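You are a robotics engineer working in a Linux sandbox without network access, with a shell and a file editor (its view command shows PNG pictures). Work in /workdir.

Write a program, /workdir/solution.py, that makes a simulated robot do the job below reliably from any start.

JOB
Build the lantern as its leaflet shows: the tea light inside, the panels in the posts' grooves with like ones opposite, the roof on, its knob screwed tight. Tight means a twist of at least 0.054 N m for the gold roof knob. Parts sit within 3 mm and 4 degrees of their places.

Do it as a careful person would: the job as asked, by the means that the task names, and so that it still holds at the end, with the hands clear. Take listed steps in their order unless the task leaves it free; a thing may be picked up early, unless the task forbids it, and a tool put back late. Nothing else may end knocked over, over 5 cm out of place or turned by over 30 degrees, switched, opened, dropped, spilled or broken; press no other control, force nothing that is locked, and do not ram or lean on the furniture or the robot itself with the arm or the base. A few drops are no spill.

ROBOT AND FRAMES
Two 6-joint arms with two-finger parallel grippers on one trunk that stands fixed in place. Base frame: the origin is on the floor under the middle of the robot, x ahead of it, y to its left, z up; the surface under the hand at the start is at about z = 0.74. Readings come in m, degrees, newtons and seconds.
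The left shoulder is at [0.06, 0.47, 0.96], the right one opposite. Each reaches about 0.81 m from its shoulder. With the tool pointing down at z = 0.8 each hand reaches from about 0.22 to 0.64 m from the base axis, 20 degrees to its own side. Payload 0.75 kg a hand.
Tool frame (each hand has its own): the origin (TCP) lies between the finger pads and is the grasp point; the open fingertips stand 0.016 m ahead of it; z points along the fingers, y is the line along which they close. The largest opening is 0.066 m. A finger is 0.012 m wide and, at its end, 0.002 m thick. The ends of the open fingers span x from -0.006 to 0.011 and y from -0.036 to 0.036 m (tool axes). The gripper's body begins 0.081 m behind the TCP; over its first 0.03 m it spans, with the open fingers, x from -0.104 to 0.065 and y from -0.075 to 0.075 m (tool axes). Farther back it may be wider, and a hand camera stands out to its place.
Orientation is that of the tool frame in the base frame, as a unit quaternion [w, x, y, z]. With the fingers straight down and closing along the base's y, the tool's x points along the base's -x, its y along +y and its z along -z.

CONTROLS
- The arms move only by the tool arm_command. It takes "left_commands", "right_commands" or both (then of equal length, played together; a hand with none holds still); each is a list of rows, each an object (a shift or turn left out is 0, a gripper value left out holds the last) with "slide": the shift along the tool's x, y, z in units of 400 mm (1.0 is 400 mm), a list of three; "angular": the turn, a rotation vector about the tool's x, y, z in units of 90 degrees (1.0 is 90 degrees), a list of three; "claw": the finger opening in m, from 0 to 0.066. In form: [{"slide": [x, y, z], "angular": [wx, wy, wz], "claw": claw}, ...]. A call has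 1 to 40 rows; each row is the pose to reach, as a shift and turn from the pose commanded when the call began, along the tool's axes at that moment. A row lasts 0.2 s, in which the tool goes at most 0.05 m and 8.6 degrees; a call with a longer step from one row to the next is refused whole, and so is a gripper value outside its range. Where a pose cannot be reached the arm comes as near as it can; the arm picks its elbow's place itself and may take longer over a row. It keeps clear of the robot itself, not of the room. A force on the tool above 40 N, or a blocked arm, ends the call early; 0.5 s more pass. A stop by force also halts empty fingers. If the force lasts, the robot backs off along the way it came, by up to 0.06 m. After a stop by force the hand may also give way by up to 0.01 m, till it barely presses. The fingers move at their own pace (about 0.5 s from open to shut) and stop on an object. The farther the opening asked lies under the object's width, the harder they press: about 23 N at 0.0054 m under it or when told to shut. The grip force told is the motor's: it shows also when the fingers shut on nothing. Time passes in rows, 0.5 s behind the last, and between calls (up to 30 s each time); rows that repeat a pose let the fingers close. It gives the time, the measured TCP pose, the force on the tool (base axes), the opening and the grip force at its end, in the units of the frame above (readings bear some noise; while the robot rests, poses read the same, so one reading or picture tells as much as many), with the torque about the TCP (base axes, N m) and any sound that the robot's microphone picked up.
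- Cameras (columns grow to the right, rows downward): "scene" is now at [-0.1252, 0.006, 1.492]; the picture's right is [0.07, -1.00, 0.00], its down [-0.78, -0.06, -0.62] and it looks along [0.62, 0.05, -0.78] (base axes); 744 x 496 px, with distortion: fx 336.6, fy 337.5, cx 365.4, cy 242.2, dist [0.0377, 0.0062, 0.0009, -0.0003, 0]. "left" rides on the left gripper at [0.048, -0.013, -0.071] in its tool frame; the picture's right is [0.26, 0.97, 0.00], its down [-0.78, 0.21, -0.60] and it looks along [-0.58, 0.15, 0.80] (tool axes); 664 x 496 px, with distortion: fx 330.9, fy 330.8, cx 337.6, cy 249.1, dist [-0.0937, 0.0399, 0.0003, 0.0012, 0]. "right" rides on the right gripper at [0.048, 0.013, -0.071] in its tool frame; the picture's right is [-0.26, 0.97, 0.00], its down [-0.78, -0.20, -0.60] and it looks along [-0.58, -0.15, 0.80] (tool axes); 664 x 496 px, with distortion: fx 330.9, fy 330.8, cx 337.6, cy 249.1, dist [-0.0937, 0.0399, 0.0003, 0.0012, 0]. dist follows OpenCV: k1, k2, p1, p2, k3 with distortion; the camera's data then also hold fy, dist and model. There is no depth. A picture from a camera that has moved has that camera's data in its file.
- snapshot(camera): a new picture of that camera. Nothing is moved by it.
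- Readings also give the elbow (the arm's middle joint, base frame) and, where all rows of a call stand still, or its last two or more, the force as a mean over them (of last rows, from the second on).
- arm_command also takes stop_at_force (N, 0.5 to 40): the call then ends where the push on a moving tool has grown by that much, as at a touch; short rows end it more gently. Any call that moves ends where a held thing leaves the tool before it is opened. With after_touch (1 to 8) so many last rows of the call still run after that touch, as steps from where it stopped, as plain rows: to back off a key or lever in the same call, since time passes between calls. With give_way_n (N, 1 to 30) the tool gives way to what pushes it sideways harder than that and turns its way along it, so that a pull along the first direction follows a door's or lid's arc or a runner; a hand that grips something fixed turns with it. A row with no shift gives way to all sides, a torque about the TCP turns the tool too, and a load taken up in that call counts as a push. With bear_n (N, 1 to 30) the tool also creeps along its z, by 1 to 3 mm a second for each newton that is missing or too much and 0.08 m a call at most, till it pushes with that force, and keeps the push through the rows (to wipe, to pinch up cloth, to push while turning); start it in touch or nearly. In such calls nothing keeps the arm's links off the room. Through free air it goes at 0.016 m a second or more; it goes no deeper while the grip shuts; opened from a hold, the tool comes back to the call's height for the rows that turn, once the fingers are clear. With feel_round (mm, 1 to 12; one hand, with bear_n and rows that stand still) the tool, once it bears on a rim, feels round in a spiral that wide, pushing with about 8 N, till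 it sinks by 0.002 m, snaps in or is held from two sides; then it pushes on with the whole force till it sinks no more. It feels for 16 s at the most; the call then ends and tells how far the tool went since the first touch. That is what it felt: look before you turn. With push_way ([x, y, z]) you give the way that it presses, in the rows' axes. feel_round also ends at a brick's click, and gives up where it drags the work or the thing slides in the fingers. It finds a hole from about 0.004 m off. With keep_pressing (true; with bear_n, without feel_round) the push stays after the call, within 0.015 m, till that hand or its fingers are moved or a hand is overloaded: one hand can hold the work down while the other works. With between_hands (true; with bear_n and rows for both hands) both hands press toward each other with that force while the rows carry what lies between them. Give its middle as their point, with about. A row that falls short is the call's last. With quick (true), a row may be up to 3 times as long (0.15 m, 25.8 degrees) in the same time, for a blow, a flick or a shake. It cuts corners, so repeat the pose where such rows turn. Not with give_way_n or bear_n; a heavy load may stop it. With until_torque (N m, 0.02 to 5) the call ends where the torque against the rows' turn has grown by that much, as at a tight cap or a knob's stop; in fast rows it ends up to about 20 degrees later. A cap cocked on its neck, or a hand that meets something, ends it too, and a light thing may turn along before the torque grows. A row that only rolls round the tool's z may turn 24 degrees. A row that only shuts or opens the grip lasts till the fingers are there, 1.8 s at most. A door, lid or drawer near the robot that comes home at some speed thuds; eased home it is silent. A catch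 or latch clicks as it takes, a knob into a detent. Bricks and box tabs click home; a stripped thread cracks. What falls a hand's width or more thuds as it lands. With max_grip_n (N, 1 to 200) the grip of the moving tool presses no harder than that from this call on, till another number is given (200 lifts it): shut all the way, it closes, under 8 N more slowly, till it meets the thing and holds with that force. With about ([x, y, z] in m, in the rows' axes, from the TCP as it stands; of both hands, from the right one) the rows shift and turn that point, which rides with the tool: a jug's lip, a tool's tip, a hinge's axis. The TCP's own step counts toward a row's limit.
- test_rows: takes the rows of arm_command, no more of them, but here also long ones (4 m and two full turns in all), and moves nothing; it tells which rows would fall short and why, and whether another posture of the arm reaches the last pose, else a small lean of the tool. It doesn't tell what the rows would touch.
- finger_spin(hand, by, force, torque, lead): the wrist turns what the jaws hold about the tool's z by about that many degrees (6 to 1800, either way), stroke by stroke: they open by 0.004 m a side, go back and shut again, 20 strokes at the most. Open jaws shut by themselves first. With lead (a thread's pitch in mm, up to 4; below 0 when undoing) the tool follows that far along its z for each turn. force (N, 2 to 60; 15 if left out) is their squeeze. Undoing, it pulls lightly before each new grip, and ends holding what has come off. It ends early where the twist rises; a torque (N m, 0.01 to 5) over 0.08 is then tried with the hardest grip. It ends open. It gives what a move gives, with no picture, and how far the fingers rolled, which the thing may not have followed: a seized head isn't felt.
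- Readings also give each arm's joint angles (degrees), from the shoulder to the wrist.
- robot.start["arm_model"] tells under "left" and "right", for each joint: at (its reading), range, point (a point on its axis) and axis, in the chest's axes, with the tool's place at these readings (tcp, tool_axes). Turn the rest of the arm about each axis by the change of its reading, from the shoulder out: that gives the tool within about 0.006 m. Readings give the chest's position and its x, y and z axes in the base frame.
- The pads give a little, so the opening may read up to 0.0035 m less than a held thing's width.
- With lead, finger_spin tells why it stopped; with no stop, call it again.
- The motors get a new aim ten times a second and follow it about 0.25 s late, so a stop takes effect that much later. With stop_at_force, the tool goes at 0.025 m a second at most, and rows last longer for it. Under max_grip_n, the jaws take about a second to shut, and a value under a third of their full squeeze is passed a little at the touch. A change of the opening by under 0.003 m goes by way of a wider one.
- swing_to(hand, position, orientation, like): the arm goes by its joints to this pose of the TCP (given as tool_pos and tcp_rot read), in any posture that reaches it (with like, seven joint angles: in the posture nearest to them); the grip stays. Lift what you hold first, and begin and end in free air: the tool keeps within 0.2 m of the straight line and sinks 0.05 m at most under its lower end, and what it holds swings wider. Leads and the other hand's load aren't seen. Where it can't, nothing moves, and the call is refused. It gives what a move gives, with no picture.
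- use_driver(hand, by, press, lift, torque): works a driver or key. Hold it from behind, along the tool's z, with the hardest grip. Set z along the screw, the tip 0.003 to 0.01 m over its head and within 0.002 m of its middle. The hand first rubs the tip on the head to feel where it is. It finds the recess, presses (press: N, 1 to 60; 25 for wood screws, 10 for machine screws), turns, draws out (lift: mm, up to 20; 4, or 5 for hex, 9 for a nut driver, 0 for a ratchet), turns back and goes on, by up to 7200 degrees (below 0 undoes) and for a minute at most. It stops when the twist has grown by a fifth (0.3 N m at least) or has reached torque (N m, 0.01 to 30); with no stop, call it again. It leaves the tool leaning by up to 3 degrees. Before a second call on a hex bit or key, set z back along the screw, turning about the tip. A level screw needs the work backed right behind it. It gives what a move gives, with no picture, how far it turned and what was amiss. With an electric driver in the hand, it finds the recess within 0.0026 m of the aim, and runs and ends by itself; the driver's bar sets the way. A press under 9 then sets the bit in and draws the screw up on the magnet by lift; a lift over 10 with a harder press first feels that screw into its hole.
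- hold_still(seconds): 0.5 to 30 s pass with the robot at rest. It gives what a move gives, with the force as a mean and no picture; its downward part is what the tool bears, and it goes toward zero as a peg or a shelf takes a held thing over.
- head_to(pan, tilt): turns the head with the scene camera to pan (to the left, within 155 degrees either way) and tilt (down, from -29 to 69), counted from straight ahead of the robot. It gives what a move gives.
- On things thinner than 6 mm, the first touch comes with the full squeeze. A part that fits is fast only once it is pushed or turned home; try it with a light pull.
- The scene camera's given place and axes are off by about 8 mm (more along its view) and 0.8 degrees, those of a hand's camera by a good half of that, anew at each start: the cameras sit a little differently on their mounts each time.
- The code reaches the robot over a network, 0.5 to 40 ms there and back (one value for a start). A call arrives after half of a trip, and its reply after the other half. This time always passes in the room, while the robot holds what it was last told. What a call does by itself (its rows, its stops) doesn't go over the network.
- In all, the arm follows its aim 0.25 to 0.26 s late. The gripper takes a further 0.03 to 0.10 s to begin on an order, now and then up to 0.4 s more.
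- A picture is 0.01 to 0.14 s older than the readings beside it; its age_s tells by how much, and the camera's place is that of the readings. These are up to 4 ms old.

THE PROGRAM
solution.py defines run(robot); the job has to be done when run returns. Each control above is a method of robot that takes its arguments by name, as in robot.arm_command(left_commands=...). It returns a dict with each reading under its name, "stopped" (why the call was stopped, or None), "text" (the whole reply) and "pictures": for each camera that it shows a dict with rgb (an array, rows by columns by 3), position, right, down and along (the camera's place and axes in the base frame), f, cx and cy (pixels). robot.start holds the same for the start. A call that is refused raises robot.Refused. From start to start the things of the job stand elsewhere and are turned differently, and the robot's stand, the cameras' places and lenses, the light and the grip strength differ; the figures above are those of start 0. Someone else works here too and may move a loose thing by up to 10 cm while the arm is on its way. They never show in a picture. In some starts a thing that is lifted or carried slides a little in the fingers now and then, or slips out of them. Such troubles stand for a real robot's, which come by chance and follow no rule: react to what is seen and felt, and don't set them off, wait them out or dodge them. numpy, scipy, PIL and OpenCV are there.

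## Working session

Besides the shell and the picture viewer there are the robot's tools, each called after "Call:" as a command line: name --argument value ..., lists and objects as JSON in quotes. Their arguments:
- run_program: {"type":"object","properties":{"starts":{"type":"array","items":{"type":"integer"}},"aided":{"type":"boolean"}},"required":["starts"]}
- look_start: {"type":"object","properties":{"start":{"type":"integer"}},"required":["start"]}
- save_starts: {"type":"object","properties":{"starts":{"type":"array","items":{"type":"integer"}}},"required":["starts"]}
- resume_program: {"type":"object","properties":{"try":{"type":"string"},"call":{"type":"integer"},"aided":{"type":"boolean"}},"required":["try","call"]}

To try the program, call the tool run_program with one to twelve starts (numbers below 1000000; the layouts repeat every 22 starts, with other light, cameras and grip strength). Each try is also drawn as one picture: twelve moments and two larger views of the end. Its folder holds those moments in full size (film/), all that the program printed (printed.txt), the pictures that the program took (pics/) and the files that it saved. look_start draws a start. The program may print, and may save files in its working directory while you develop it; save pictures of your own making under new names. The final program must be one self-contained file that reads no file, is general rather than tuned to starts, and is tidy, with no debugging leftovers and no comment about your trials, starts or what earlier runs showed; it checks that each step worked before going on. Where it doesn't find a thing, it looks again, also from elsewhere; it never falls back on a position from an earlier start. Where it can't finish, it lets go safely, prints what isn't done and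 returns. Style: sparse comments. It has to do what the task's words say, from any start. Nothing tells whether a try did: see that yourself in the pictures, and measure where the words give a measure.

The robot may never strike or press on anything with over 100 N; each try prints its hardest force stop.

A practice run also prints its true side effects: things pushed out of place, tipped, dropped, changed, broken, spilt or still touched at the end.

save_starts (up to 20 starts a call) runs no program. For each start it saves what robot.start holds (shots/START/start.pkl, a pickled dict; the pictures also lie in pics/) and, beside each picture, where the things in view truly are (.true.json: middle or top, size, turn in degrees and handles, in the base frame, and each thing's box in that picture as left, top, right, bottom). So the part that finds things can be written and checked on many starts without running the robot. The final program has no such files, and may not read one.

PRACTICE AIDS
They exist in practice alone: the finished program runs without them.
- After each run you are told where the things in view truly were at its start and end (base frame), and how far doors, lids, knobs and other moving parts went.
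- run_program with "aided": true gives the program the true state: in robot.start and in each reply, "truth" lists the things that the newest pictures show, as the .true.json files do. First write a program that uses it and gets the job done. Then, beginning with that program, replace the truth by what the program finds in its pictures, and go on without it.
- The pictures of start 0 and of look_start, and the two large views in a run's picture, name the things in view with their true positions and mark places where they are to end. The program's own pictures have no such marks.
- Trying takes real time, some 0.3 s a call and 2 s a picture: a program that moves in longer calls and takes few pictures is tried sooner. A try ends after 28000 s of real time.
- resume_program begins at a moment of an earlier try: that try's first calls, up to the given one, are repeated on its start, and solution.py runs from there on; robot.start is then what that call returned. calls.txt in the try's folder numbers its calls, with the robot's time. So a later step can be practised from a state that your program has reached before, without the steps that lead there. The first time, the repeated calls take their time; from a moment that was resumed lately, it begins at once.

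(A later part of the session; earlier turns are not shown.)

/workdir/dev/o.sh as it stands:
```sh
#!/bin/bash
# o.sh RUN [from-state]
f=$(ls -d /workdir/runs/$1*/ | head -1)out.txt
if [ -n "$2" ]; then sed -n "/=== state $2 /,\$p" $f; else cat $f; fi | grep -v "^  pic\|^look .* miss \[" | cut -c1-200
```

Call:
run_program --starts '[0,2,4,10,14,19]' --aided true

```text
start 0: the program crashed; ended at 773 s after 606 calls; force stops 0; side effects: none; picture: runs/030_start0/film.png
truly, at the start (base frame, m): battery tea light middle [0.46, -0.081, 0.771], turned 3.0 degrees; grooved corner post middle [0.41, -0.125, 0.809], turned 0.0 degrees; grooved corner post middle [0.41, -0.175, 0.809], turned 0.0 degrees; grooved corner post middle [0.41, -0.225, 0.809], turned 90.0 degrees; grooved corner post middle [0.41, -0.275, 0.809], turned -90.0 degrees; white snowflake panel middle [0.599, 0.17, 0.8], turned -90.0 degrees; red star panel middle [0.559, -0.25, 0.8], turned -90.0 degrees; white snowflake panel middle [0.599, -0.13, 0.8], turned -90.0 degrees; red star panel middle [0.559, 0.29, 0.8], turned -90.0 degrees; lantern roof middle [0.403, 0.241, 0.781], turned -149.0 degrees; gold roof knob middle [0.356, 0.063, 0.767], turned -175.0 degrees; blue project board middle [0.5, 0.02, 0.754], turned -90.0 degrees; lantern base middle [0.54, 0.02, 0.761], turned -90.0 degrees
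truly, at the end (base frame, m): grooved corner post middle [0.421, -0.275, 0.813], turned -179.0 degrees; grooved corner post middle [0.42, -0.191, 0.813], turned 90.0 degrees; grooved corner post middle [0.505, -0.191, 0.814], turned 1.0 degrees; red star panel middle [0.464, -0.275, 0.818], turned 0.0 degrees; white snowflake panel middle [0.421, -0.233, 0.818], turned -90.0 degrees; red star panel middle [0.463, -0.191, 0.818], turned 180.0 degrees; lantern roof middle [0.477, -0.236, 0.896], turned -176.0 degrees; gold roof knob middle [0.479, -0.236, 0.933], turned -29.0 degrees; lantern base middle [0.463, -0.232, 0.761], turned -89.0 degrees; blue project board middle [0.422, -0.233, 0.754], turned -90.0 degrees
truly, parts that move: red mailer right front ear turns from 90 (shut) to 0 (open) degrees: -0 at the start, -0 to -0 on the way, -0 at the end; red mailer right wall top turns from 90 (shut) to 0 (open) degrees: 0 at the start, 0 to 0 on the way, 0 at the end; red mailer right outer wall turns from 90 (shut) to 0 (open) degrees: -0 at the start, -0 to -0 on the way, -0 at the end; red mailer right inner wall turns from 90 (shut) to 0 (open) degrees: 0 at the start, 0 to 0 on the way, 0 at the end; red mailer front wall turns from 90 (shut) to 0 (open) degrees: 0 at the start, 0 to 0 on the way, 0 at the end; red mailer right back ear turns from 90 (shut) to 0 (open) degrees: 0 at the start, 0 to 0 on the way, 0 at the end
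Trying again: a move ended early: stopped in row 12 (right hand): the held thing left the tool; the commanded pose is now the measured one
Trying again: the knob is nowhere to be seen
Trying again: 0.0661 is not a number from 0 to 0.066
Trying again: 0.0661 is not a number from 0 to 0.066
Trying again: 0.0661 is not a number from 0 to 0.066
Trying again: 0.0661 is not a number from 0 to 0.066
Trying again: 0.0661 is not a number from 0 to 0.066
Trying again: 0.0661 is not a number from 0 to 0.066
Traceback (most recent call last):
  File "solution.py", line 1823, in run
    else: b.place(*b.steps()[k - 2])
          ~~~~~~~^^^^^^^^^^^^^^^^^^^
  File "solution.py", line 1717, in place
    self.persist(part, step)
    ~~~~~~~~~~~~^^^^^^^^^^^^
  File "solution.py", line 1700, in persist
    raise Trouble("the " + part.name + " could not be placed")
<run_path>.Trouble: the knob could not be placed

start 2: the program ran to its end; ended at 820 s after 610 calls; force stops 0; side effects: none; picture: runs/030_start2/film.png
truly, at the start (base frame, m): battery tea light middle [0.607, 0.207, 0.771], turned 91.0 degrees; grooved corner post middle [0.36, -0.175, 0.809], turned 0.0 degrees; grooved corner post middle [0.36, -0.225, 0.809], turned 0.0 degrees; grooved corner post middle [0.36, -0.275, 0.809], turned 90.0 degrees; grooved corner post middle [0.36, -0.325, 0.809], turned -90.0 degrees; white snowflake panel middle [0.549, 0.12, 0.8], turned -90.0 degrees; red star panel middle [0.509, -0.3, 0.8], turned -90.0 degrees; white snowflake panel middle [0.549, -0.18, 0.8], turned -90.0 degrees; red star panel middle [0.509, 0.24, 0.8], turned -90.0 degrees; lantern roof middle [0.378, 0.288, 0.781], turned -132.0 degrees; gold roof knob middle [0.372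, 0.123, 0.767], turned -35.0 degrees; blue project board middle [0.45, -0.03, 0.754], turned -90.0 degrees; lantern base middle [0.49, -0.03, 0.761], turned -90.0 degrees; address label middle [0.576, 0.41, 0.815], turned -90.0 degrees
truly, at the end (base frame, m): grooved corner post middle [0.444, -0.085, 0.813], turned 178.0 degrees; grooved corner post middle [0.445, -0.001, 0.813], turned 89.0 degrees; grooved corner post middle [0.529, -0.002, 0.813], turned -1.0 degrees; white snowflake panel middle [0.445, -0.043, 0.818], turned -91.0 degrees; red star panel middle [0.488, -0.002, 0.818], turned 179.0 degrees; lantern roof middle [0.486, -0.043, 0.892], turned 180.0 degrees; gold roof knob middle [0.486, -0.043, 0.93], turned 110.0 degrees; red mailer right front ear middle [0.325, 0.545, 0.741], turned to -0.0 degrees (shut 90.0, open 0.0); red mailer front wall middle [0.324, 0.66, 0.741], turned to 0.0 degrees (shut 90.0, open 0.0); red mailer right outer wall middle [0.41, 0.537, 0.741], turned to -0.0 degrees (shut 90.0, open 0.0); red mailer right wall top middle [0.41, 0.504, 0.741], turned to 0.0 degrees (shut 90.0, open 0.0); red mailer right inner wall middle [0.41, 0.472, 0.741], turned to 0.0 degrees (shut 90.0, open 0.0); red mailer middle [0.41, 0.66, 0.741], turned -90.0 degrees; red mailer right back ear middle [0.495, 0.545, 0.741], turned to 0.0 degrees (shut 90.0, open 0.0); red mailer left front ear middle [0.325, 0.775, 0.741], turned to -0.0 degrees (shut 90.0, open 0.0); red mailer back wall middle [0.496, 0.66, 0.741], turned to -0.0 degrees (shut 90.0, open 0.0)
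truly, parts that move: red mailer right front ear turns from 90 (shut) to 0 (open) degrees: -0 at the start, -0 to -0 on the way, -0 at the end; red mailer front wall turns from 90 (shut) to 0 (open) degrees: 0 at the start, 0 to 0 on the way, 0 at the end; red mailer right outer wall turns from 90 (shut) to 0 (open) degrees: -0 at the start, -0 to -0 on the way, -0 at the end; red mailer right wall top turns from 90 (shut) to 0 (open) degrees: 0 at the start, 0 to 0 on the way, 0 at the end; red mailer right inner wall turns from 90 (shut) to 0 (open) degrees: 0 at the start, 0 to 0 on the way, 0 at the end; red mailer right back ear turns from 90 (shut) to 0 (open) degrees: 0 at the start, 0 to 0 on the way, 0 at the end; red mailer left front ear turns from 90 (shut) to 0 (open) degrees: -0 at the start, -0 to -0 on the way, -0 at the end; red mailer back wall turns from 90 (shut) to 0 (open) degrees: -0 at the start, -0 to -0 on the way, -0 at the end

start 4: the program crashed; ended at 851 s after 601 calls; force stops 0; side effects: none; picture: runs/030_start4/film.png
truly, at the start (base frame, m): battery tea light middle [0.37, -0.117, 0.765], turned 124.0 degrees; grooved corner post middle [0.46, -0.125, 0.809], turned 0.0 degrees; grooved corner post middle [0.46, -0.175, 0.809], turned 0.0 degrees; grooved corner post middle [0.46, -0.225, 0.809], turned 90.0 degrees; grooved corner post middle [0.46, -0.275, 0.809], turned -90.0 degrees; white snowflake panel middle [0.649, 0.17, 0.8], turned -90.0 degrees; red star panel middle [0.609, -0.25, 0.8], turned -90.0 degrees; white snowflake panel middle [0.649, -0.13, 0.8], turned -90.0 degrees; red star panel middle [0.609, 0.29, 0.8], turned -90.0 degrees; lantern roof middle [0.514, 0.341, 0.781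], turned 93.0 degrees; gold roof knob middle [0.649, -0.22, 0.767], turned -120.0 degrees; blue project board middle [0.55, 0.02, 0.754], turned -90.0 degrees; lantern base middle [0.59, 0.02, 0.761], turned -90.0 degrees
truly, at the end (base frame, m): grooved corner post middle [0.477, -0.277, 0.813], turned -179.0 degrees; grooved corner post middle [0.476, -0.193, 0.813], turned 91.0 degrees; grooved corner post middle [0.56, -0.192, 0.813], turned 1.0 degrees; grooved corner post middle [0.561, -0.276, 0.813], turned -89.0 degrees; white snowflake panel middle [0.56, -0.233, 0.818], turned -89.0 degrees; red star panel middle [0.519, -0.276, 0.818], turned 1.0 degrees; white snowflake panel middle [0.477, -0.235, 0.818], turned -89.0 degrees; red star panel middle [0.531, 0.035, 0.8], turned -89.0 degrees; lantern roof middle [0.439, 0.083, 0.781], turned 94.0 degrees; gold roof knob middle [0.582, -0.474, 0.767], turned -119.0 degrees; lantern base middle [0.518, -0.234, 0.761], turned -89.0 degrees; blue project board middle [0.478, -0.235, 0.754], turned -89.0 degrees
truly, parts that move: red mailer right front ear turns from 90 (shut) to 0 (open) degrees: -0 at the start, -0 to -0 on the way, -0 at the end; red mailer front wall turns from 90 (shut) to 0 (open) degrees: 0 at the start, 0 to 0 on the way, 0 at the end; red mailer right wall top turns from 90 (shut) to 0 (open) degrees: 0 at the start, 0 to 0 on the way, 0 at the end; red mailer right inner wall turns from 90 (shut) to 0 (open) degrees: 0 at the start, 0 to 0 on the way, 0 at the end; red mailer right outer wall turns from 90 (shut) to 0 (open) degrees: -0 at the start, -0 to -0 on the way, -0 at the end; red mailer right back ear turns from 90 (shut) to 0 (open) degrees: 0 at the start, 0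 to 0 on the way, 0 at the end
Trying again: a move ended early: stopped in row 4 (right hand): the held thing left the tool; the commanded pose is now the measured one
Trying again: the panel is nowhere to be seen
Trying again: the panel is nowhere to be seen
Trying again: the panel is nowhere to be seen
Trying again: the panel is nowhere to be seen
Trying again: the panel is nowhere to be seen
Trying again: the panel is nowhere to be seen
Trying again: the panel is nowhere to be seen
Traceback (most recent call last):
  File "solution.py", line 1823, in run
    else: b.place(*b.steps()[k - 2])
          ~~~~~~~^^^^^^^^^^^^^^^^^^^
  File "solution.py", line 1717, in place
    self.persist(part, step)
    ~~~~~~~~~~~~^^^^^^^^^^^^
  File "solution.py", line 1700, in persist
    raise Trouble("the " + part.name + " could not be placed")
<run_path>.Trouble: the panel could not be placed

start 10: the program ran to its end; ended at 991 s after 806 calls; force stops 0; side effects: none; picture: runs/030_start10/film.png
truly, at the start (base frame, m): battery tea light middle [0.674, 0.309, 0.771], turned -52.0 degrees; grooved corner post middle [0.46, -0.175, 0.809], turned 0.0 degrees; grooved corner post middle [0.46, -0.225, 0.809], turned 0.0 degrees; grooved corner post middle [0.46, -0.275, 0.809], turned 90.0 degrees; grooved corner post middle [0.46, -0.325, 0.809], turned -90.0 degrees; white snowflake panel middle [0.649, 0.12, 0.8], turned -90.0 degrees; red star panel middle [0.609, -0.3, 0.8], turned -90.0 degrees; white snowflake panel middle [0.649, -0.18, 0.8], turned -90.0 degrees; red star panel middle [0.609, 0.24, 0.8], turned -90.0 degrees; lantern roof middle [0.529, 0.199, 0.781], turned -168.0 degrees; gold roof knob middle [0.364, -0.003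, 0.755], turned -175.0 degrees; red mailer front wall middle [0.424, 0.66, 0.741], turned to 0.0 degrees (shut 90.0, open 0.0); red mailer left front ear middle [0.425, 0.775, 0.741], turned to -0.0 degrees (shut 90.0, open 0.0); red mailer right front ear middle [0.425, 0.545, 0.741], turned to -0.0 degrees (shut 90.0, open 0.0); red mailer middle [0.51, 0.66, 0.741], turned -90.0 degrees; red mailer left outer wall middle [0.51, 0.783, 0.741], turned to -0.0 degrees (shut 90.0, open 0.0)
truly, at the end (base frame, m): grooved corner post middle [0.54, -0.092, 0.813], turned 179.0 degrees; grooved corner post middle [0.541, -0.008, 0.813], turned 89.0 degrees; grooved corner post middle [0.625, -0.009, 0.813], turned -1.0 degrees; white snowflake panel middle [0.54, -0.051, 0.818], turned -90.0 degrees; red star panel middle [0.583, -0.009, 0.818], turned 179.0 degrees; lantern roof middle [0.583, -0.051, 0.892], turned 179.0 degrees; gold roof knob middle [0.583, -0.051, 0.93], turned -158.0 degrees; red mailer right front ear middle [0.425, 0.545, 0.741], turned to -0.0 degrees (shut 90.0, open 0.0); red mailer front wall middle [0.424, 0.66, 0.741], turned to 0.0 degrees (shut 90.0, open 0.0); red mailer right outer wall middle [0.51, 0.537, 0.741], turned to -0.0 degrees (shut 90.0, open 0.0); red mailer right wall top middle [0.51, 0.504, 0.741], turned to 0.0 degrees (shut 90.0, open 0.0); red mailer right inner wall middle [0.51, 0.472, 0.741], turned to 0.0 degrees (shut 90.0, open 0.0); red mailer middle [0.51, 0.66, 0.741], turned -90.0 degrees; red mailer left front ear middle [0.425, 0.775, 0.741], turned to -0.0 degrees (shut 90.0, open 0.0); red mailer right back ear middle [0.595, 0.545, 0.741], turned to 0.0 degrees (shut 90.0, open 0.0); red mailer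 left outer wall middle [0.51, 0.783, 0.741], turned to -0.0 degrees (shut 90.0, open 0.0)
truly, parts that move: red mailer front wall turns from 90 (shut) to 0 (open) degrees: 0 at the start, 0 to 0 on the way, 0 at the end; red mailer left front ear turns from 90 (shut) to 0 (open) degrees: -0 at the start, -0 to -0 on the way, -0 at the end; red mailer right front ear turns from 90 (shut) to 0 (open) degrees: -0 at the start, -0 to -0 on the way, -0 at the end; red mailer left outer wall turns from 90 (shut) to 0 (open) degrees: -0 at the start, -0 to -0 on the way, -0 at the end; red mailer right outer wall turns from 90 (shut) to 0 (open) degrees: -0 at the start, -0 to -0 on the way, -0 at the end; red mailer right wall top turns from 90 (shut) to 0 (open) degrees: 0 at the start, 0 to 0 on the way, 0 at the end; red mailer right inner wall turns from 90 (shut) to 0 (open) degrees: 0 at the start, 0 to 0 on the way, 0 at the end; red mailer right back ear turns from 90 (shut) to 0 (open) degrees: 0 at the start, 0 to 0 on the way, 0 at the end

start 14: the program crashed; ended at 1132 s after 819 calls; force stops 0; side effects: none; picture: runs/030_start14/film.png
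truly, at the start (base frame, m): battery tea light middle [0.355, 0.319, 0.771], turned -77.0 degrees; grooved corner post middle [0.41, -0.125, 0.809], turned 0.0 degrees; grooved corner post middle [0.41, -0.175, 0.809], turned 0.0 degrees; grooved corner post middle [0.41, -0.225, 0.809], turned 90.0 degrees; grooved corner post middle [0.41, -0.275, 0.809], turned -90.0 degrees; white snowflake panel middle [0.599, 0.17, 0.8], turned -90.0 degrees; red star panel middle [0.559, -0.25, 0.8], turned -90.0 degrees; white snowflake panel middle [0.599, -0.13, 0.8], turned -90.0 degrees; red star panel middle [0.559, 0.29, 0.8], turned -90.0 degrees; lantern roof middle [0.474, 0.278, 0.781], turned -105.0 degrees; gold roof knob middle [0.338, -0.268, 0.767], turned -111.0 degrees; blue project board middle [0.5, 0.02, 0.754], turned -90.0 degrees; lantern base middle [0.54, 0.02, 0.761], turned -90.0 degrees
truly, at the end (base frame, m): grooved corner post middle [0.425, -0.269, 0.813], turned -179.0 degrees; grooved corner post middle [0.424, -0.184, 0.813], turned 91.0 degrees; grooved corner post middle [0.509, -0.184, 0.813], turned 1.0 degrees; red star panel middle [0.468, -0.268, 0.818], turned 0.0 degrees; white snowflake panel middle [0.425, -0.227, 0.818], turned -89.0 degrees; red star panel middle [0.467, -0.184, 0.818], turned -180.0 degrees; lantern roof middle [0.481, -0.228, 0.895], turned -88.0 degrees; gold roof knob middle [0.484, -0.228, 0.932], turned 70.0 degrees; lantern base middle [0.467, -0.226, 0.761], turned -89.0 degrees; blue project board middle [0.426, -0.227, 0.754], turned -89.0 degrees
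truly, parts that move: red mailer right front ear turns from 90 (shut) to 0 (open) degrees: -0 at the start, -0 to -0 on the way, -0 at the end; red mailer right wall top turns from 90 (shut) to 0 (open) degrees: 0 at the start, 0 to 0 on the way, 0 at the end; red mailer right outer wall turns from 90 (shut) to 0 (open) degrees: -0 at the start, -0 to -0 on the way, -0 at the end; red mailer right inner wall turns from 90 (shut) to 0 (open) degrees: 0 at the start, 0 to 0 on the way, 0 at the end; red mailer front wall turns from 90 (shut) to 0 (open) degrees: 0 at the start, 0 to 0 on the way, 0 at the end; red mailer right back ear turns from 90 (shut) to 0 (open) degrees: 0 at the start, 0 to 0 on the way, 0 at the end; red mailer left front ear turns from 90 (shut) to 0 (open) degrees: -0 at the start, -0 to -0 on the way, -0 at the end
Trying again: the post does not go in
Trying again: a move ended early: stopped in row 12 (right hand): the held thing left the tool; the commanded pose is now the measured one
Trying again: the knob is nowhere to be seen
Trying again: the knob is nowhere to be seen
Trying again: the knob is nowhere to be seen
Trying again: the knob is nowhere to be seen
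Trying again: the knob is nowhere to be seen
Trying again: the knob is nowhere to be seen
Trying again: the knob is nowhere to be seen
Traceback (most recent call last):
  File "solution.py", line 1823, in run
    else: b.place(*b.steps()[k - 2])
          ~~~~~~~^^^^^^^^^^^^^^^^^^^
  File "solution.py", line 1717, in place
    self.persist(part, step)
    ~~~~~~~~~~~~^^^^^^^^^^^^
  File "solution.py", line 1700, in persist
    raise Trouble("the " + part.name + " could not be placed")
<run_path>.Trouble: the knob could not be placed

start 19: the program ran to its end; ended at 823 s after 603 calls; force stops 0; side effects: none; picture: runs/030_start19/film.png
truly, at the start (base frame, m): battery tea light middle [0.328, 0.004, 0.771], turned -46.0 degrees; grooved corner post middle [0.31, -0.225, 0.809], turned 0.0 degrees; grooved corner post middle [0.31, -0.275, 0.809], turned 0.0 degrees; grooved corner post middle [0.31, -0.325, 0.809], turned 90.0 degrees; grooved corner post middle [0.31, -0.375, 0.809], turned -90.0 degrees; white snowflake panel middle [0.499, 0.07, 0.8], turned -90.0 degrees; red star panel middle [0.459, -0.35, 0.8], turned -90.0 degrees; white snowflake panel middle [0.499, -0.23, 0.8], turned -90.0 degrees; red star panel middle [0.459, 0.19, 0.8], turned -90.0 degrees; lantern roof middle [0.375, 0.13, 0.781], turned 162.0 degrees; gold roof knob middle [0.407, -0.205, 0.767], turned 93.0 degrees; lantern base middle [0.44, -0.08, 0.761], turned -90.0 degrees; blue project board middle [0.4, -0.08, 0.754], turned -90.0 degrees; address label middle [0.526, 0.36, 0.815], turned -90.0 degrees; lantern leaflet middle [0.726, -0.081, 0.873], turned -90.0 degrees; label feeder middle [0.566, 0.36, 0.777], turned -90.0 degrees
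truly, at the end (base frame, m): grooved corner post middle [0.389, -0.137, 0.813], turned 179.0 degrees; grooved corner post middle [0.391, -0.053, 0.813], turned 88.0 degrees; grooved corner post middle [0.475, -0.054, 0.813], turned -1.0 degrees; white snowflake panel middle [0.39, -0.095, 0.818], turned -92.0 degrees; red star panel middle [0.433, -0.053, 0.818], turned 179.0 degrees; lantern roof middle [0.432, -0.095, 0.892], turned 90.0 degrees; gold roof knob middle [0.432, -0.095, 0.93], turned 48.0 degrees; red mailer front wall middle [0.274, 0.61, 0.741], turned to 0.0 degrees (shut 90.0, open 0.0); red mailer right front ear middle [0.275, 0.495, 0.741], turned to -0.0 degrees (shut 90.0, open 0.0); red mailer middle [0.36, 0.61, 0.741], turned -90.0 degrees; red mailer right outer wall middle [0.36, 0.487, 0.741], turned to -0.0 degrees (shut 90.0, open 0.0); red mailer right wall top middle [0.36, 0.454, 0.741], turned to 0.0 degrees (shut 90.0, open 0.0); red mailer right inner wall middle [0.36, 0.422, 0.741], turned to 0.0 degrees (shut 90.0, open 0.0); red mailer back wall middle [0.446, 0.61, 0.741], turned to -0.0 degrees (shut 90.0, open 0.0); red mailer left front ear middle [0.275, 0.725, 0.741], turned to -0.0 degrees (shut 90.0, open 0.0); red mailer right back ear middle [0.445, 0.495, 0.741], turned to 0.0 degrees (shut 90.0, open 0.0)
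truly, parts that move: red mailer front wall turns from 90 (shut) to 0 (open) degrees: 0 at the start, 0 to 0 on the way, 0 at the end; red mailer right front ear turns from 90 (shut) to 0 (open) degrees: -0 at the start, -0 to -0 on the way, -0 at the end; red mailer right outer wall turns from 90 (shut) to 0 (open) degrees: -0 at the start, -0 to -0 on the way, -0 at the end; red mailer right wall top turns from 90 (shut) to 0 (open) degrees: 0 at the start, 0 to 0 on the way, 0 at the end; red mailer right inner wall turns from 90 (shut) to 0 (open) degrees: 0 at the start, 0 to 0 on the way, 0 at the end; red mailer right back ear turns from 90 (shut) to 0 (open) degrees: 0 at the start, 0 to 0 on the way, 0 at the end; red mailer back wall turns from 90 (shut) to 0 (open) degrees: -0 at the start, -0 to -0 on the way, -0 at the end; red mailer left front ear turns from 90 (shut) to 0 (open) degrees: -0 at the start, -0 to -0 on the way, -0 at the end
```

```bash
cd /workdir/dev; for r in 2 10 19; do echo "##### $r"; ./o.sh 030_start$r/ roof 2>/dev/null | head -0; sed -n '/=== state roof /,/=== state knob/p' ../runs/030_start$r/out.txt | grep -v "^  pic\|^look .* miss \[\|^refit\|^left_\|^right_[jegt]\|^chest\|^head\|TRUE" | cut -c1-220 | (if [ $r = 2 ]; then cat; else grep "^X\|stroke\|twist\|pulled\|knob hold\|spin\|HEAR"; fi); done
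```

```text
##### 2
=== state roof call 426 t 563.9
plan right knob 2.221 [-77.99 153.06   0.     0.     0.  ] -> [ 40.57   1.06 169.68 -90.26   0.1 ] lean 0.0 q [30. 18. 87.  2. 76. 75.] [-1.77 -1.77 15.  ]
close fit [-78.2  152.39   0.     0.     0.  ] 0.915 80.542
  hover 1.0 [0.83 0.14 1.78] [2. 1. 3.]
  hover 1 [-2.09  0.27 -0.05] [-4. -6.  1.]
  hover 1 [ 1.19  1.47 -0.22] [-3. -5.  3.]
  hover 0 [-0.5  -0.64  0.65] [-4. -5.  2.]
width 23.3 [ 0.49 -0.37  0.03  1.66  1.7  -0.46]
held fit False [ 0.21  0.79 -0.25 -0.58  0.01 -1.06] 0.694 107.421 1.002
  hover 1.0 [-0.07 -0.44  0.79] [ 2. -1.  3.]
held fit False [ 0.05 -0.02 -0.12 -0.02  0.1   0.27] 0.716 106.501 1.004
knob hold [ 1.76  0.11 24.73] 179.184
  on stud [ 0.03  0.46 56.76] [-5. -4.  3.]
  turned [ 0.01  2.   56.34] [-0.  1.  3.] [-0.03  0.02  0.04]
held fit False [ 0.09 -0.67  0.03 -0.12 -0.06 -0.4 ] 0.743 100.122 1.001
  pulled [ 0.28  2.05 60.36] 56.126 [ 3.  2. -3.]
stroke 55.938 [-0.02 -0.51  4.97] [-0.16  0.2   0.  ]
  hover 1.0 [-1.03  0.29 -0.42] [2. 1. 4.]
  hover 1 [-1.38 -0.84  0.07] [-7. -4. -1.]
  hover 0 [ 0.25 -0.85 -1.4 ] [-5. -2. -0.]
  hover 1 [-0.44  0.66  0.14] [-7. -4. -2.]
  hover 1 [-1.12  0.77 -0.26] [-7. -4. -2.]
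  twist [ 0.07 -0.02  0.01] 0.496 [-4. -1.  0.] 23.9 7.0
stroke 55.079 [-2.14 -2.57 -0.47] [-0.05  0.03 -0.02]
  hover 1.0 [-0.11  0.71  1.03] [1. 0. 3.]
  hover 1 [-0.03 -1.06  0.43] [-7. -4. -2.]
  hover 1 [ 0.63 -0.02 -0.18] [-6. -5. -1.]
  hover 1 [-0.06 -0.73 -0.26] [-6. -4. -1.]
  hover 1 [-0.69 -0.25 -0.27] [-5. -4. -1.]
  twist [-0.1   0.07  0.01] 0.666 [-4. -2. -0.] 23.8 6.4
stroke 54.198 [-2.03 -1.4  -0.97] [0.   0.07 0.01]
  hover 1.0 [0.75 0.6  1.44] [1. 0. 3.]
  hover 0 [-0.48 -0.13  0.11] [-6. -4. -1.]
  twist [ 0.03 -0.08  0.01] 0.84 [-4. -2.  1.] 24.0 6.8
stroke 53.289 [-2.72 -1.16 -0.99] [-0.12  0.17  0.03]
  hover 1.0 [-0.4  -0.19 -1.  ] [2. 0. 3.]
  twist [-0.15  0.11  0.01] 0.802 [ 0. -0.  2.] 24.1 6.5
stroke 52.376 [ 0.92 -1.47  0.81] [-0.01  0.05 -0.03]
  hover 1.0 [-0.7  -0.5  -0.16] [2. 0. 4.]
  hover 0 [-0.43 -0.61 -1.17] [-7. -4. -1.]
  hover 1 [ 0.67 -1.24 -0.94] [-6. -5. -1.]
  hover 1 [-0.22  0.4   0.05] [-6. -4. -1.]
  twist [ 0.04 -0.06 -0.01] 0.791 [-3. -3. -0.] 24.1 6.6
stroke 51.533 [-1.17 -1.7  -0.82] [-0.06  0.16 -0.04]
  hover 1.0 [0.94 0.24 0.77] [2. 1. 3.]
  hover 0 [ 0.87 -0.23  0.48] [-6. -2. -1.]
  hover 1 [-1.6  -0.31  0.28] [-6. -4. -1.]
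  hover 1 [ 0.01 -0.13  0.28] [-7. -4. -1.]
  twist [ 0.1  -0.09  0.06] 0.099 [-6. -4. -1.] 24.3 5.4
stroke 50.833 [-1.66 -2.8  -0.07] [ 0.03 -0.07 -0.05]
  hover 1.0 [-0.07 -0.17  0.38] [2. 0. 3.]
  twist [-0.04 -0.01  0.09] 0.831 [-1. -2.  1.] 24.2 4.9
stroke 50.818 [ 2.01 -1.46  3.95] [ 0.04 -0.02  0.  ]
  hover 1.0 [-0.03 -0.34 -0.85] [2. 0. 3.]
  twist [ 0.04 -0.13  0.09] 1.081 [-2. -2.  0.] 24.5 5.8
stroke 50.829 [ 1.41 -1.51  3.26] [-0.06  0.14  0.02]
X start [('roof', [0.436, -0.246, 0.893], 179.0, 0), ('knob', [0.436, -0.246, 0.93], 109.0, 0)]
X free [-0.03 -0.09  0.05] 0.706
X free [ 0.01 -0.08  0.03] 0.511
X free [ 0.05 -0.09  0.04] 0.386
X 3 2.7 [ 0.08 -0.2   0.07] 0.593 [-5. -3.  0.]
X 3 3.1 [ 0.02 -0.09  0.04] 0.784 [-3. -3.  0.]
X 3 2.7 [0.03 0.01 0.03] 0.606 [-4. -3. -1.]
X after 3 [('roof', [0.436, -0.246, 0.893], 178.0, 0), ('knob', [0.436, -0.246, 0.93], 109.0, 0)]
X 5 4.8 [-0.04  0.17  0.08] 0.219 [ 2. -0.  3.]
X 5 5.6 [-0.09  0.09  0.09] 0.971 [-1.  1.  1.]
X 5 5.3 [ 0.05 -0.01  0.08] 0.404 [-0. -0.  1.]
X after 5 [('roof', [0.436, -0.246, 0.893], 179.0, 0), ('knob', [0.436, -0.246, 0.93], 109.0, 0)]
X 8 8.5 [ 0.01 -0.06  0.1 ] 1.239 [-0. -0.  1.]
X 8 8.4 [-0.03 -0.05  0.09] 1.123 [1. 0. 1.]
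X 8 9.1 [ 0.   -0.06  0.09] 1.306 [-3. -0.  0.]
X after 8 [('roof', [0.436, -0.246, 0.893], 178.0, 0), ('knob', [0.436, -0.246, 0.93], 108.0, 0)]
X 12 10.4 [-0.03  0.04  0.12] 1.281 [2. 0. 2.]
X 12 10.5 [-0.04  0.15  0.1 ] 0.739 [2. 0. 4.]
X 12 11.1 [-0.02  0.02  0.19] 1.248 [1. 1. 1.]
X after 12 [('roof', [0.436, -0.246, 0.893], 178.0, 0), ('knob', [0.436, -0.246, 0.93], 108.0, 0)]
X 200 33.1 [ 0.1  -0.17  0.26] 1.759 [-3. -2. -1.]
X 200 32.6 [ 0.15 -0.22  0.32] 1.909 [-3. -3.  0.]
X 200 32.9 [ 0.13 -0.22  0.36] 2.309 [-3. -2.  0.]
X after 200 [('roof', [0.436, -0.246, 0.893], 179.0, 0), ('knob', [0.436, -0.246, 0.93], 109.0, 0)]
time_s: 771.3
right_ft_force: [-1.7, -0.8, -1.4]
right_mean force: [-2.4, -1.31, -1.38]
right_ft_torque: [0.01, -0.21, 0.02]
fingers rolled: 0.0
strokes: 2
stopped: the twist at the wrist rose to the torque asked for
X spin [('roof', [0.436, -0.245, 0.892], -180.0, 0), ('knob', [0.436, -0.245, 0.93], 110.0, 0)]
=== state knob call 588 t 774.3
##### 10
knob hold [ 0.08  0.52 23.6 ] 178.16
  pulled [ 1.17  0.89 57.26] 56.022 [-1. -0. -5.]
stroke 55.661 [-0.06 -1.5   6.3 ] [-0.06  0.17 -0.02]
  twist [ 0.05 -0.01  0.04] 0.452 [-2. -0.  0.] 24.3 6.8
stroke 54.922 [-1.19 -1.36  0.92] [ 0.07  0.06 -0.03]
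  twist [-0.04 -0.02  0.04] 0.842 [-2. -2.  2.] 24.0 3.7
stroke 53.962 [-1.   -2.71  0.17] [ 0.04 -0.15  0.03]
  twist [-0.06  0.2  -0.04] 0.908 [4. 2. 6.] 24.0 5.9
stroke 53.19 [ 1.66 -1.18  3.83] [-0.11  0.15  0.02]
  twist [ 0.04 -0.07  0.  ] 0.873 [-3. -2. -0.] 24.3 6.0
stroke 52.026 [ 1.01 -1.07  4.35] [-0.07 -0.02  0.04]
  twist [ 0.05 -0.03  0.01] 0.54 [-3. -2. -0.] 24.1 6.8
stroke 51.245 [-1.09 -2.45 -0.06] [0.01 0.   0.04]
  twist [ 0.06 -0.17  0.1 ] 0.661 [-4. -3. -0.] 24.2 5.0
stroke 50.558 [-0.47 -1.67  2.92] [0.01 0.05 0.02]
  twist [-0.14  0.14  0.06] 1.185 [-1. -0.  2.] 24.5 5.5
stroke 50.587 [-1.38 -1.71  2.19] [-0.03  0.08  0.  ]
X start [('roof', [0.513, -0.249, 0.893], 179.0, 0), ('knob', [0.513, -0.249, 0.93], -157.0, 0)]
X free [-0.03  0.11  0.04] 0.503
X free [ 0.   -0.01  0.01] 0.489
X free [ 0.08 -0.08  0.03] 0.47
X 3 3.8 [-0.11  0.15  0.05] 0.756 [0. 1. 2.]
X 3 4.0 [0.04 0.07 0.  ] 0.649 [-2. -1.  1.]
X 3 4.2 [ 0.09 -0.06  0.03] 0.683 [-4. -2. -0.]
X after 3 [('roof', [0.513, -0.249, 0.893], 180.0, 0), ('knob', [0.513, -0.249, 0.93], -157.0, 0)]
X 5 4.3 [ 0.04 -0.21  0.05] 0.805 [-7. -3.  0.]
X 5 5.8 [0.04 0.06 0.03] 0.814 [-1. -1.  0.]
X 5 4.2 [0.04 0.05 0.05] 0.569 [ 0. -1.  2.]
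X after 5 [('roof', [0.513, -0.249, 0.893], -180.0, 0), ('knob', [0.513, -0.249, 0.93], -156.0, 0)]
X 8 6.7 [ 0.05 -0.21  0.1 ] 1.117 [-6. -3.  1.]
X 8 6.7 [0.   0.04 0.04] 0.856 [-2. -1. -1.]
X 8 5.4 [ 0.05 -0.06  0.07] 0.676 [-4. -4.  0.]
X after 8 [('roof', [0.513, -0.249, 0.892], -180.0, 0), ('knob', [0.513, -0.249, 0.93], -156.0, 0)]
X 12 10.9 [-0.01  0.06  0.13] 1.085 [-2. -1.  1.]
X 12 9.7 [-0.07  0.19  0.09] 0.842 [3. 0. 4.]
X 12 7.4 [0.02 0.01 0.04] 0.395 [ 2. -2.  2.]
X after 12 [('roof', [0.513, -0.248, 0.893], -179.0, 0), ('knob', [0.513, -0.248, 0.93], -156.0, 0)]
X 200 33.0 [ 0.09 -0.18  0.31] 1.76 [-5. -4. -0.]
X 200 32.6 [-0.08  0.19 -0.01] 1.696 [2. 0. 5.]
X 200 32.5 [-0.08  0.19  0.  ] 0.865 [ 3. -2.  6.]
X after 200 [('roof', [0.513, -0.249, 0.892], 180.0, 0), ('knob', [0.513, -0.249, 0.93], -157.0, 0)]
strokes: 2
stopped: the twist at the wrist rose to the torque asked for
X spin [('roof', [0.512, -0.249, 0.893], 179.0, 0), ('knob', [0.512, -0.249, 0.93], -157.0, 0)]
##### 19
knob hold [ 0.39  0.14 25.04] 179.316
  pulled [ 1.13  0.56 59.57] 56.112 [ 7.  3. -1.]
stroke 55.99 [-0.27  0.26  5.4 ] [-0.03  0.    0.03]
  twist [ 0.   -0.06  0.01] 0.683 [-6. -4.  0.] 24.4 5.8
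stroke 54.996 [-2.59 -2.67 -0.48] [-0.02 -0.04  0.  ]
  twist [ 0.02 -0.12  0.03] 0.726 [-4. -2. -1.] 24.1 6.3
stroke 54.223 [-0.15 -0.95 -1.15] [-0.08  0.05  0.01]
  twist [-0.12  0.04  0.05] 1.013 [-3. -1. -1.] 24.5 3.5
stroke 53.259 [-0.81 -1.97  0.1 ] [-0.01  0.07 -0.02]
  twist [-0.12  0.12  0.04] 0.811 [-1.  0.  1.] 24.1 6.7
stroke 52.394 [-1.74 -1.2   0.14] [-0.04  0.05  0.02]
  twist [ 0.   -0.25 -0.01] 0.809 [-4. -3.  0.] 24.0 7.1
stroke 51.545 [ 0.89 -1.16  2.41] [ 0.01 -0.03  0.01]
  twist [ 0.01 -0.11  0.07] 0.368 [-3. -3.  0.] 24.0 4.1
stroke 50.72 [-1.15 -1.35 -0.86] [-0.08  0.09  0.01]
  twist [-0.02  0.01  0.05] 0.994 [-2. -2.  0.] 24.1 5.2
stroke 50.761 [-0.91 -1.5  -0.18] [-0.07  0.08  0.  ]
  twist [-0.11  0.09  0.08] 0.93 [-2. -2.  1.] 24.5 4.7
stroke 50.804 [-1.13 -0.62 -0.47] [-0.01  0.01  0.  ]
X start [('roof', [0.429, -0.252, 0.893], 88.0, 0), ('knob', [0.429, -0.252, 0.93], 46.0, 0)]
X free [-0.09  0.    0.04] 0.802
X free [ 0.01 -0.05  0.05] 0.225
X free [ 0.    0.09 -0.04] 0.281
X 3 2.4 [ 0.02 -0.12  0.04] 0.418 [-4. -2. -1.]
X 3 2.7 [ 0.01 -0.1   0.05] 0.269 [-2. -2.  0.]
X 3 3.5 [-0.04 -0.03  0.05] 1.092 [-2. -2. -0.]
X after 3 [('roof', [0.429, -0.252, 0.893], 88.0, 0), ('knob', [0.429, -0.252, 0.93], 47.0, 0)]
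X 5 5.6 [-0.12  0.14  0.09] 0.578 [2. 1. 3.]
X 5 5.8 [0.   0.01 0.09] 0.394 [-2. -1.  1.]
X 5 5.8 [0.08 0.   0.04] 0.809 [0. 0. 1.]
X after 5 [('roof', [0.429, -0.252, 0.893], 88.0, 0), ('knob', [0.429, -0.252, 0.93], 47.0, 0)]
X 8 6.6 [ 0.06 -0.01  0.02] 0.602 [-1. -1.  0.]
X 8 6.5 [-0.06  0.01  0.09] 0.99 [2. 0. 2.]
X 8 6.9 [-0.08  0.06  0.08] 0.952 [-0.  0.  1.]
X after 8 [('roof', [0.429, -0.251, 0.893], 88.0, 0), ('knob', [0.429, -0.251, 0.93], 47.0, 0)]
X 12 10.8 [0.   0.11 0.08] 0.764 [1. 1. 1.]
X 12 10.9 [-0.02  0.07  0.11] 1.229 [-0.  0.  1.]
X 12 11.1 [-0.06  0.1   0.12] 1.184 [2. 1. 2.]
X after 12 [('roof', [0.429, -0.251, 0.893], 88.0, 0), ('knob', [0.429, -0.251, 0.93], 47.0, 0)]
X 200 32.9 [0.   0.12 0.25] 1.574 [1. 0. 2.]
X 200 32.8 [-0.04  0.19  0.21] 1.386 [ 2. -1.  4.]
X 200 33.2 [-0.01  0.07  0.13] 0.588 [ 2. -2.  6.]
X after 200 [('roof', [0.429, -0.251, 0.893], 89.0, 0), ('knob', [0.429, -0.251, 0.93], 47.0, 0)]
strokes: 2
stopped: the twist at the wrist rose to the torque asked for
X spin [('roof', [0.429, -0.251, 0.892], 90.0, 0), ('knob', [0.429, -0.251, 0.93], 49.0, 0)]
```

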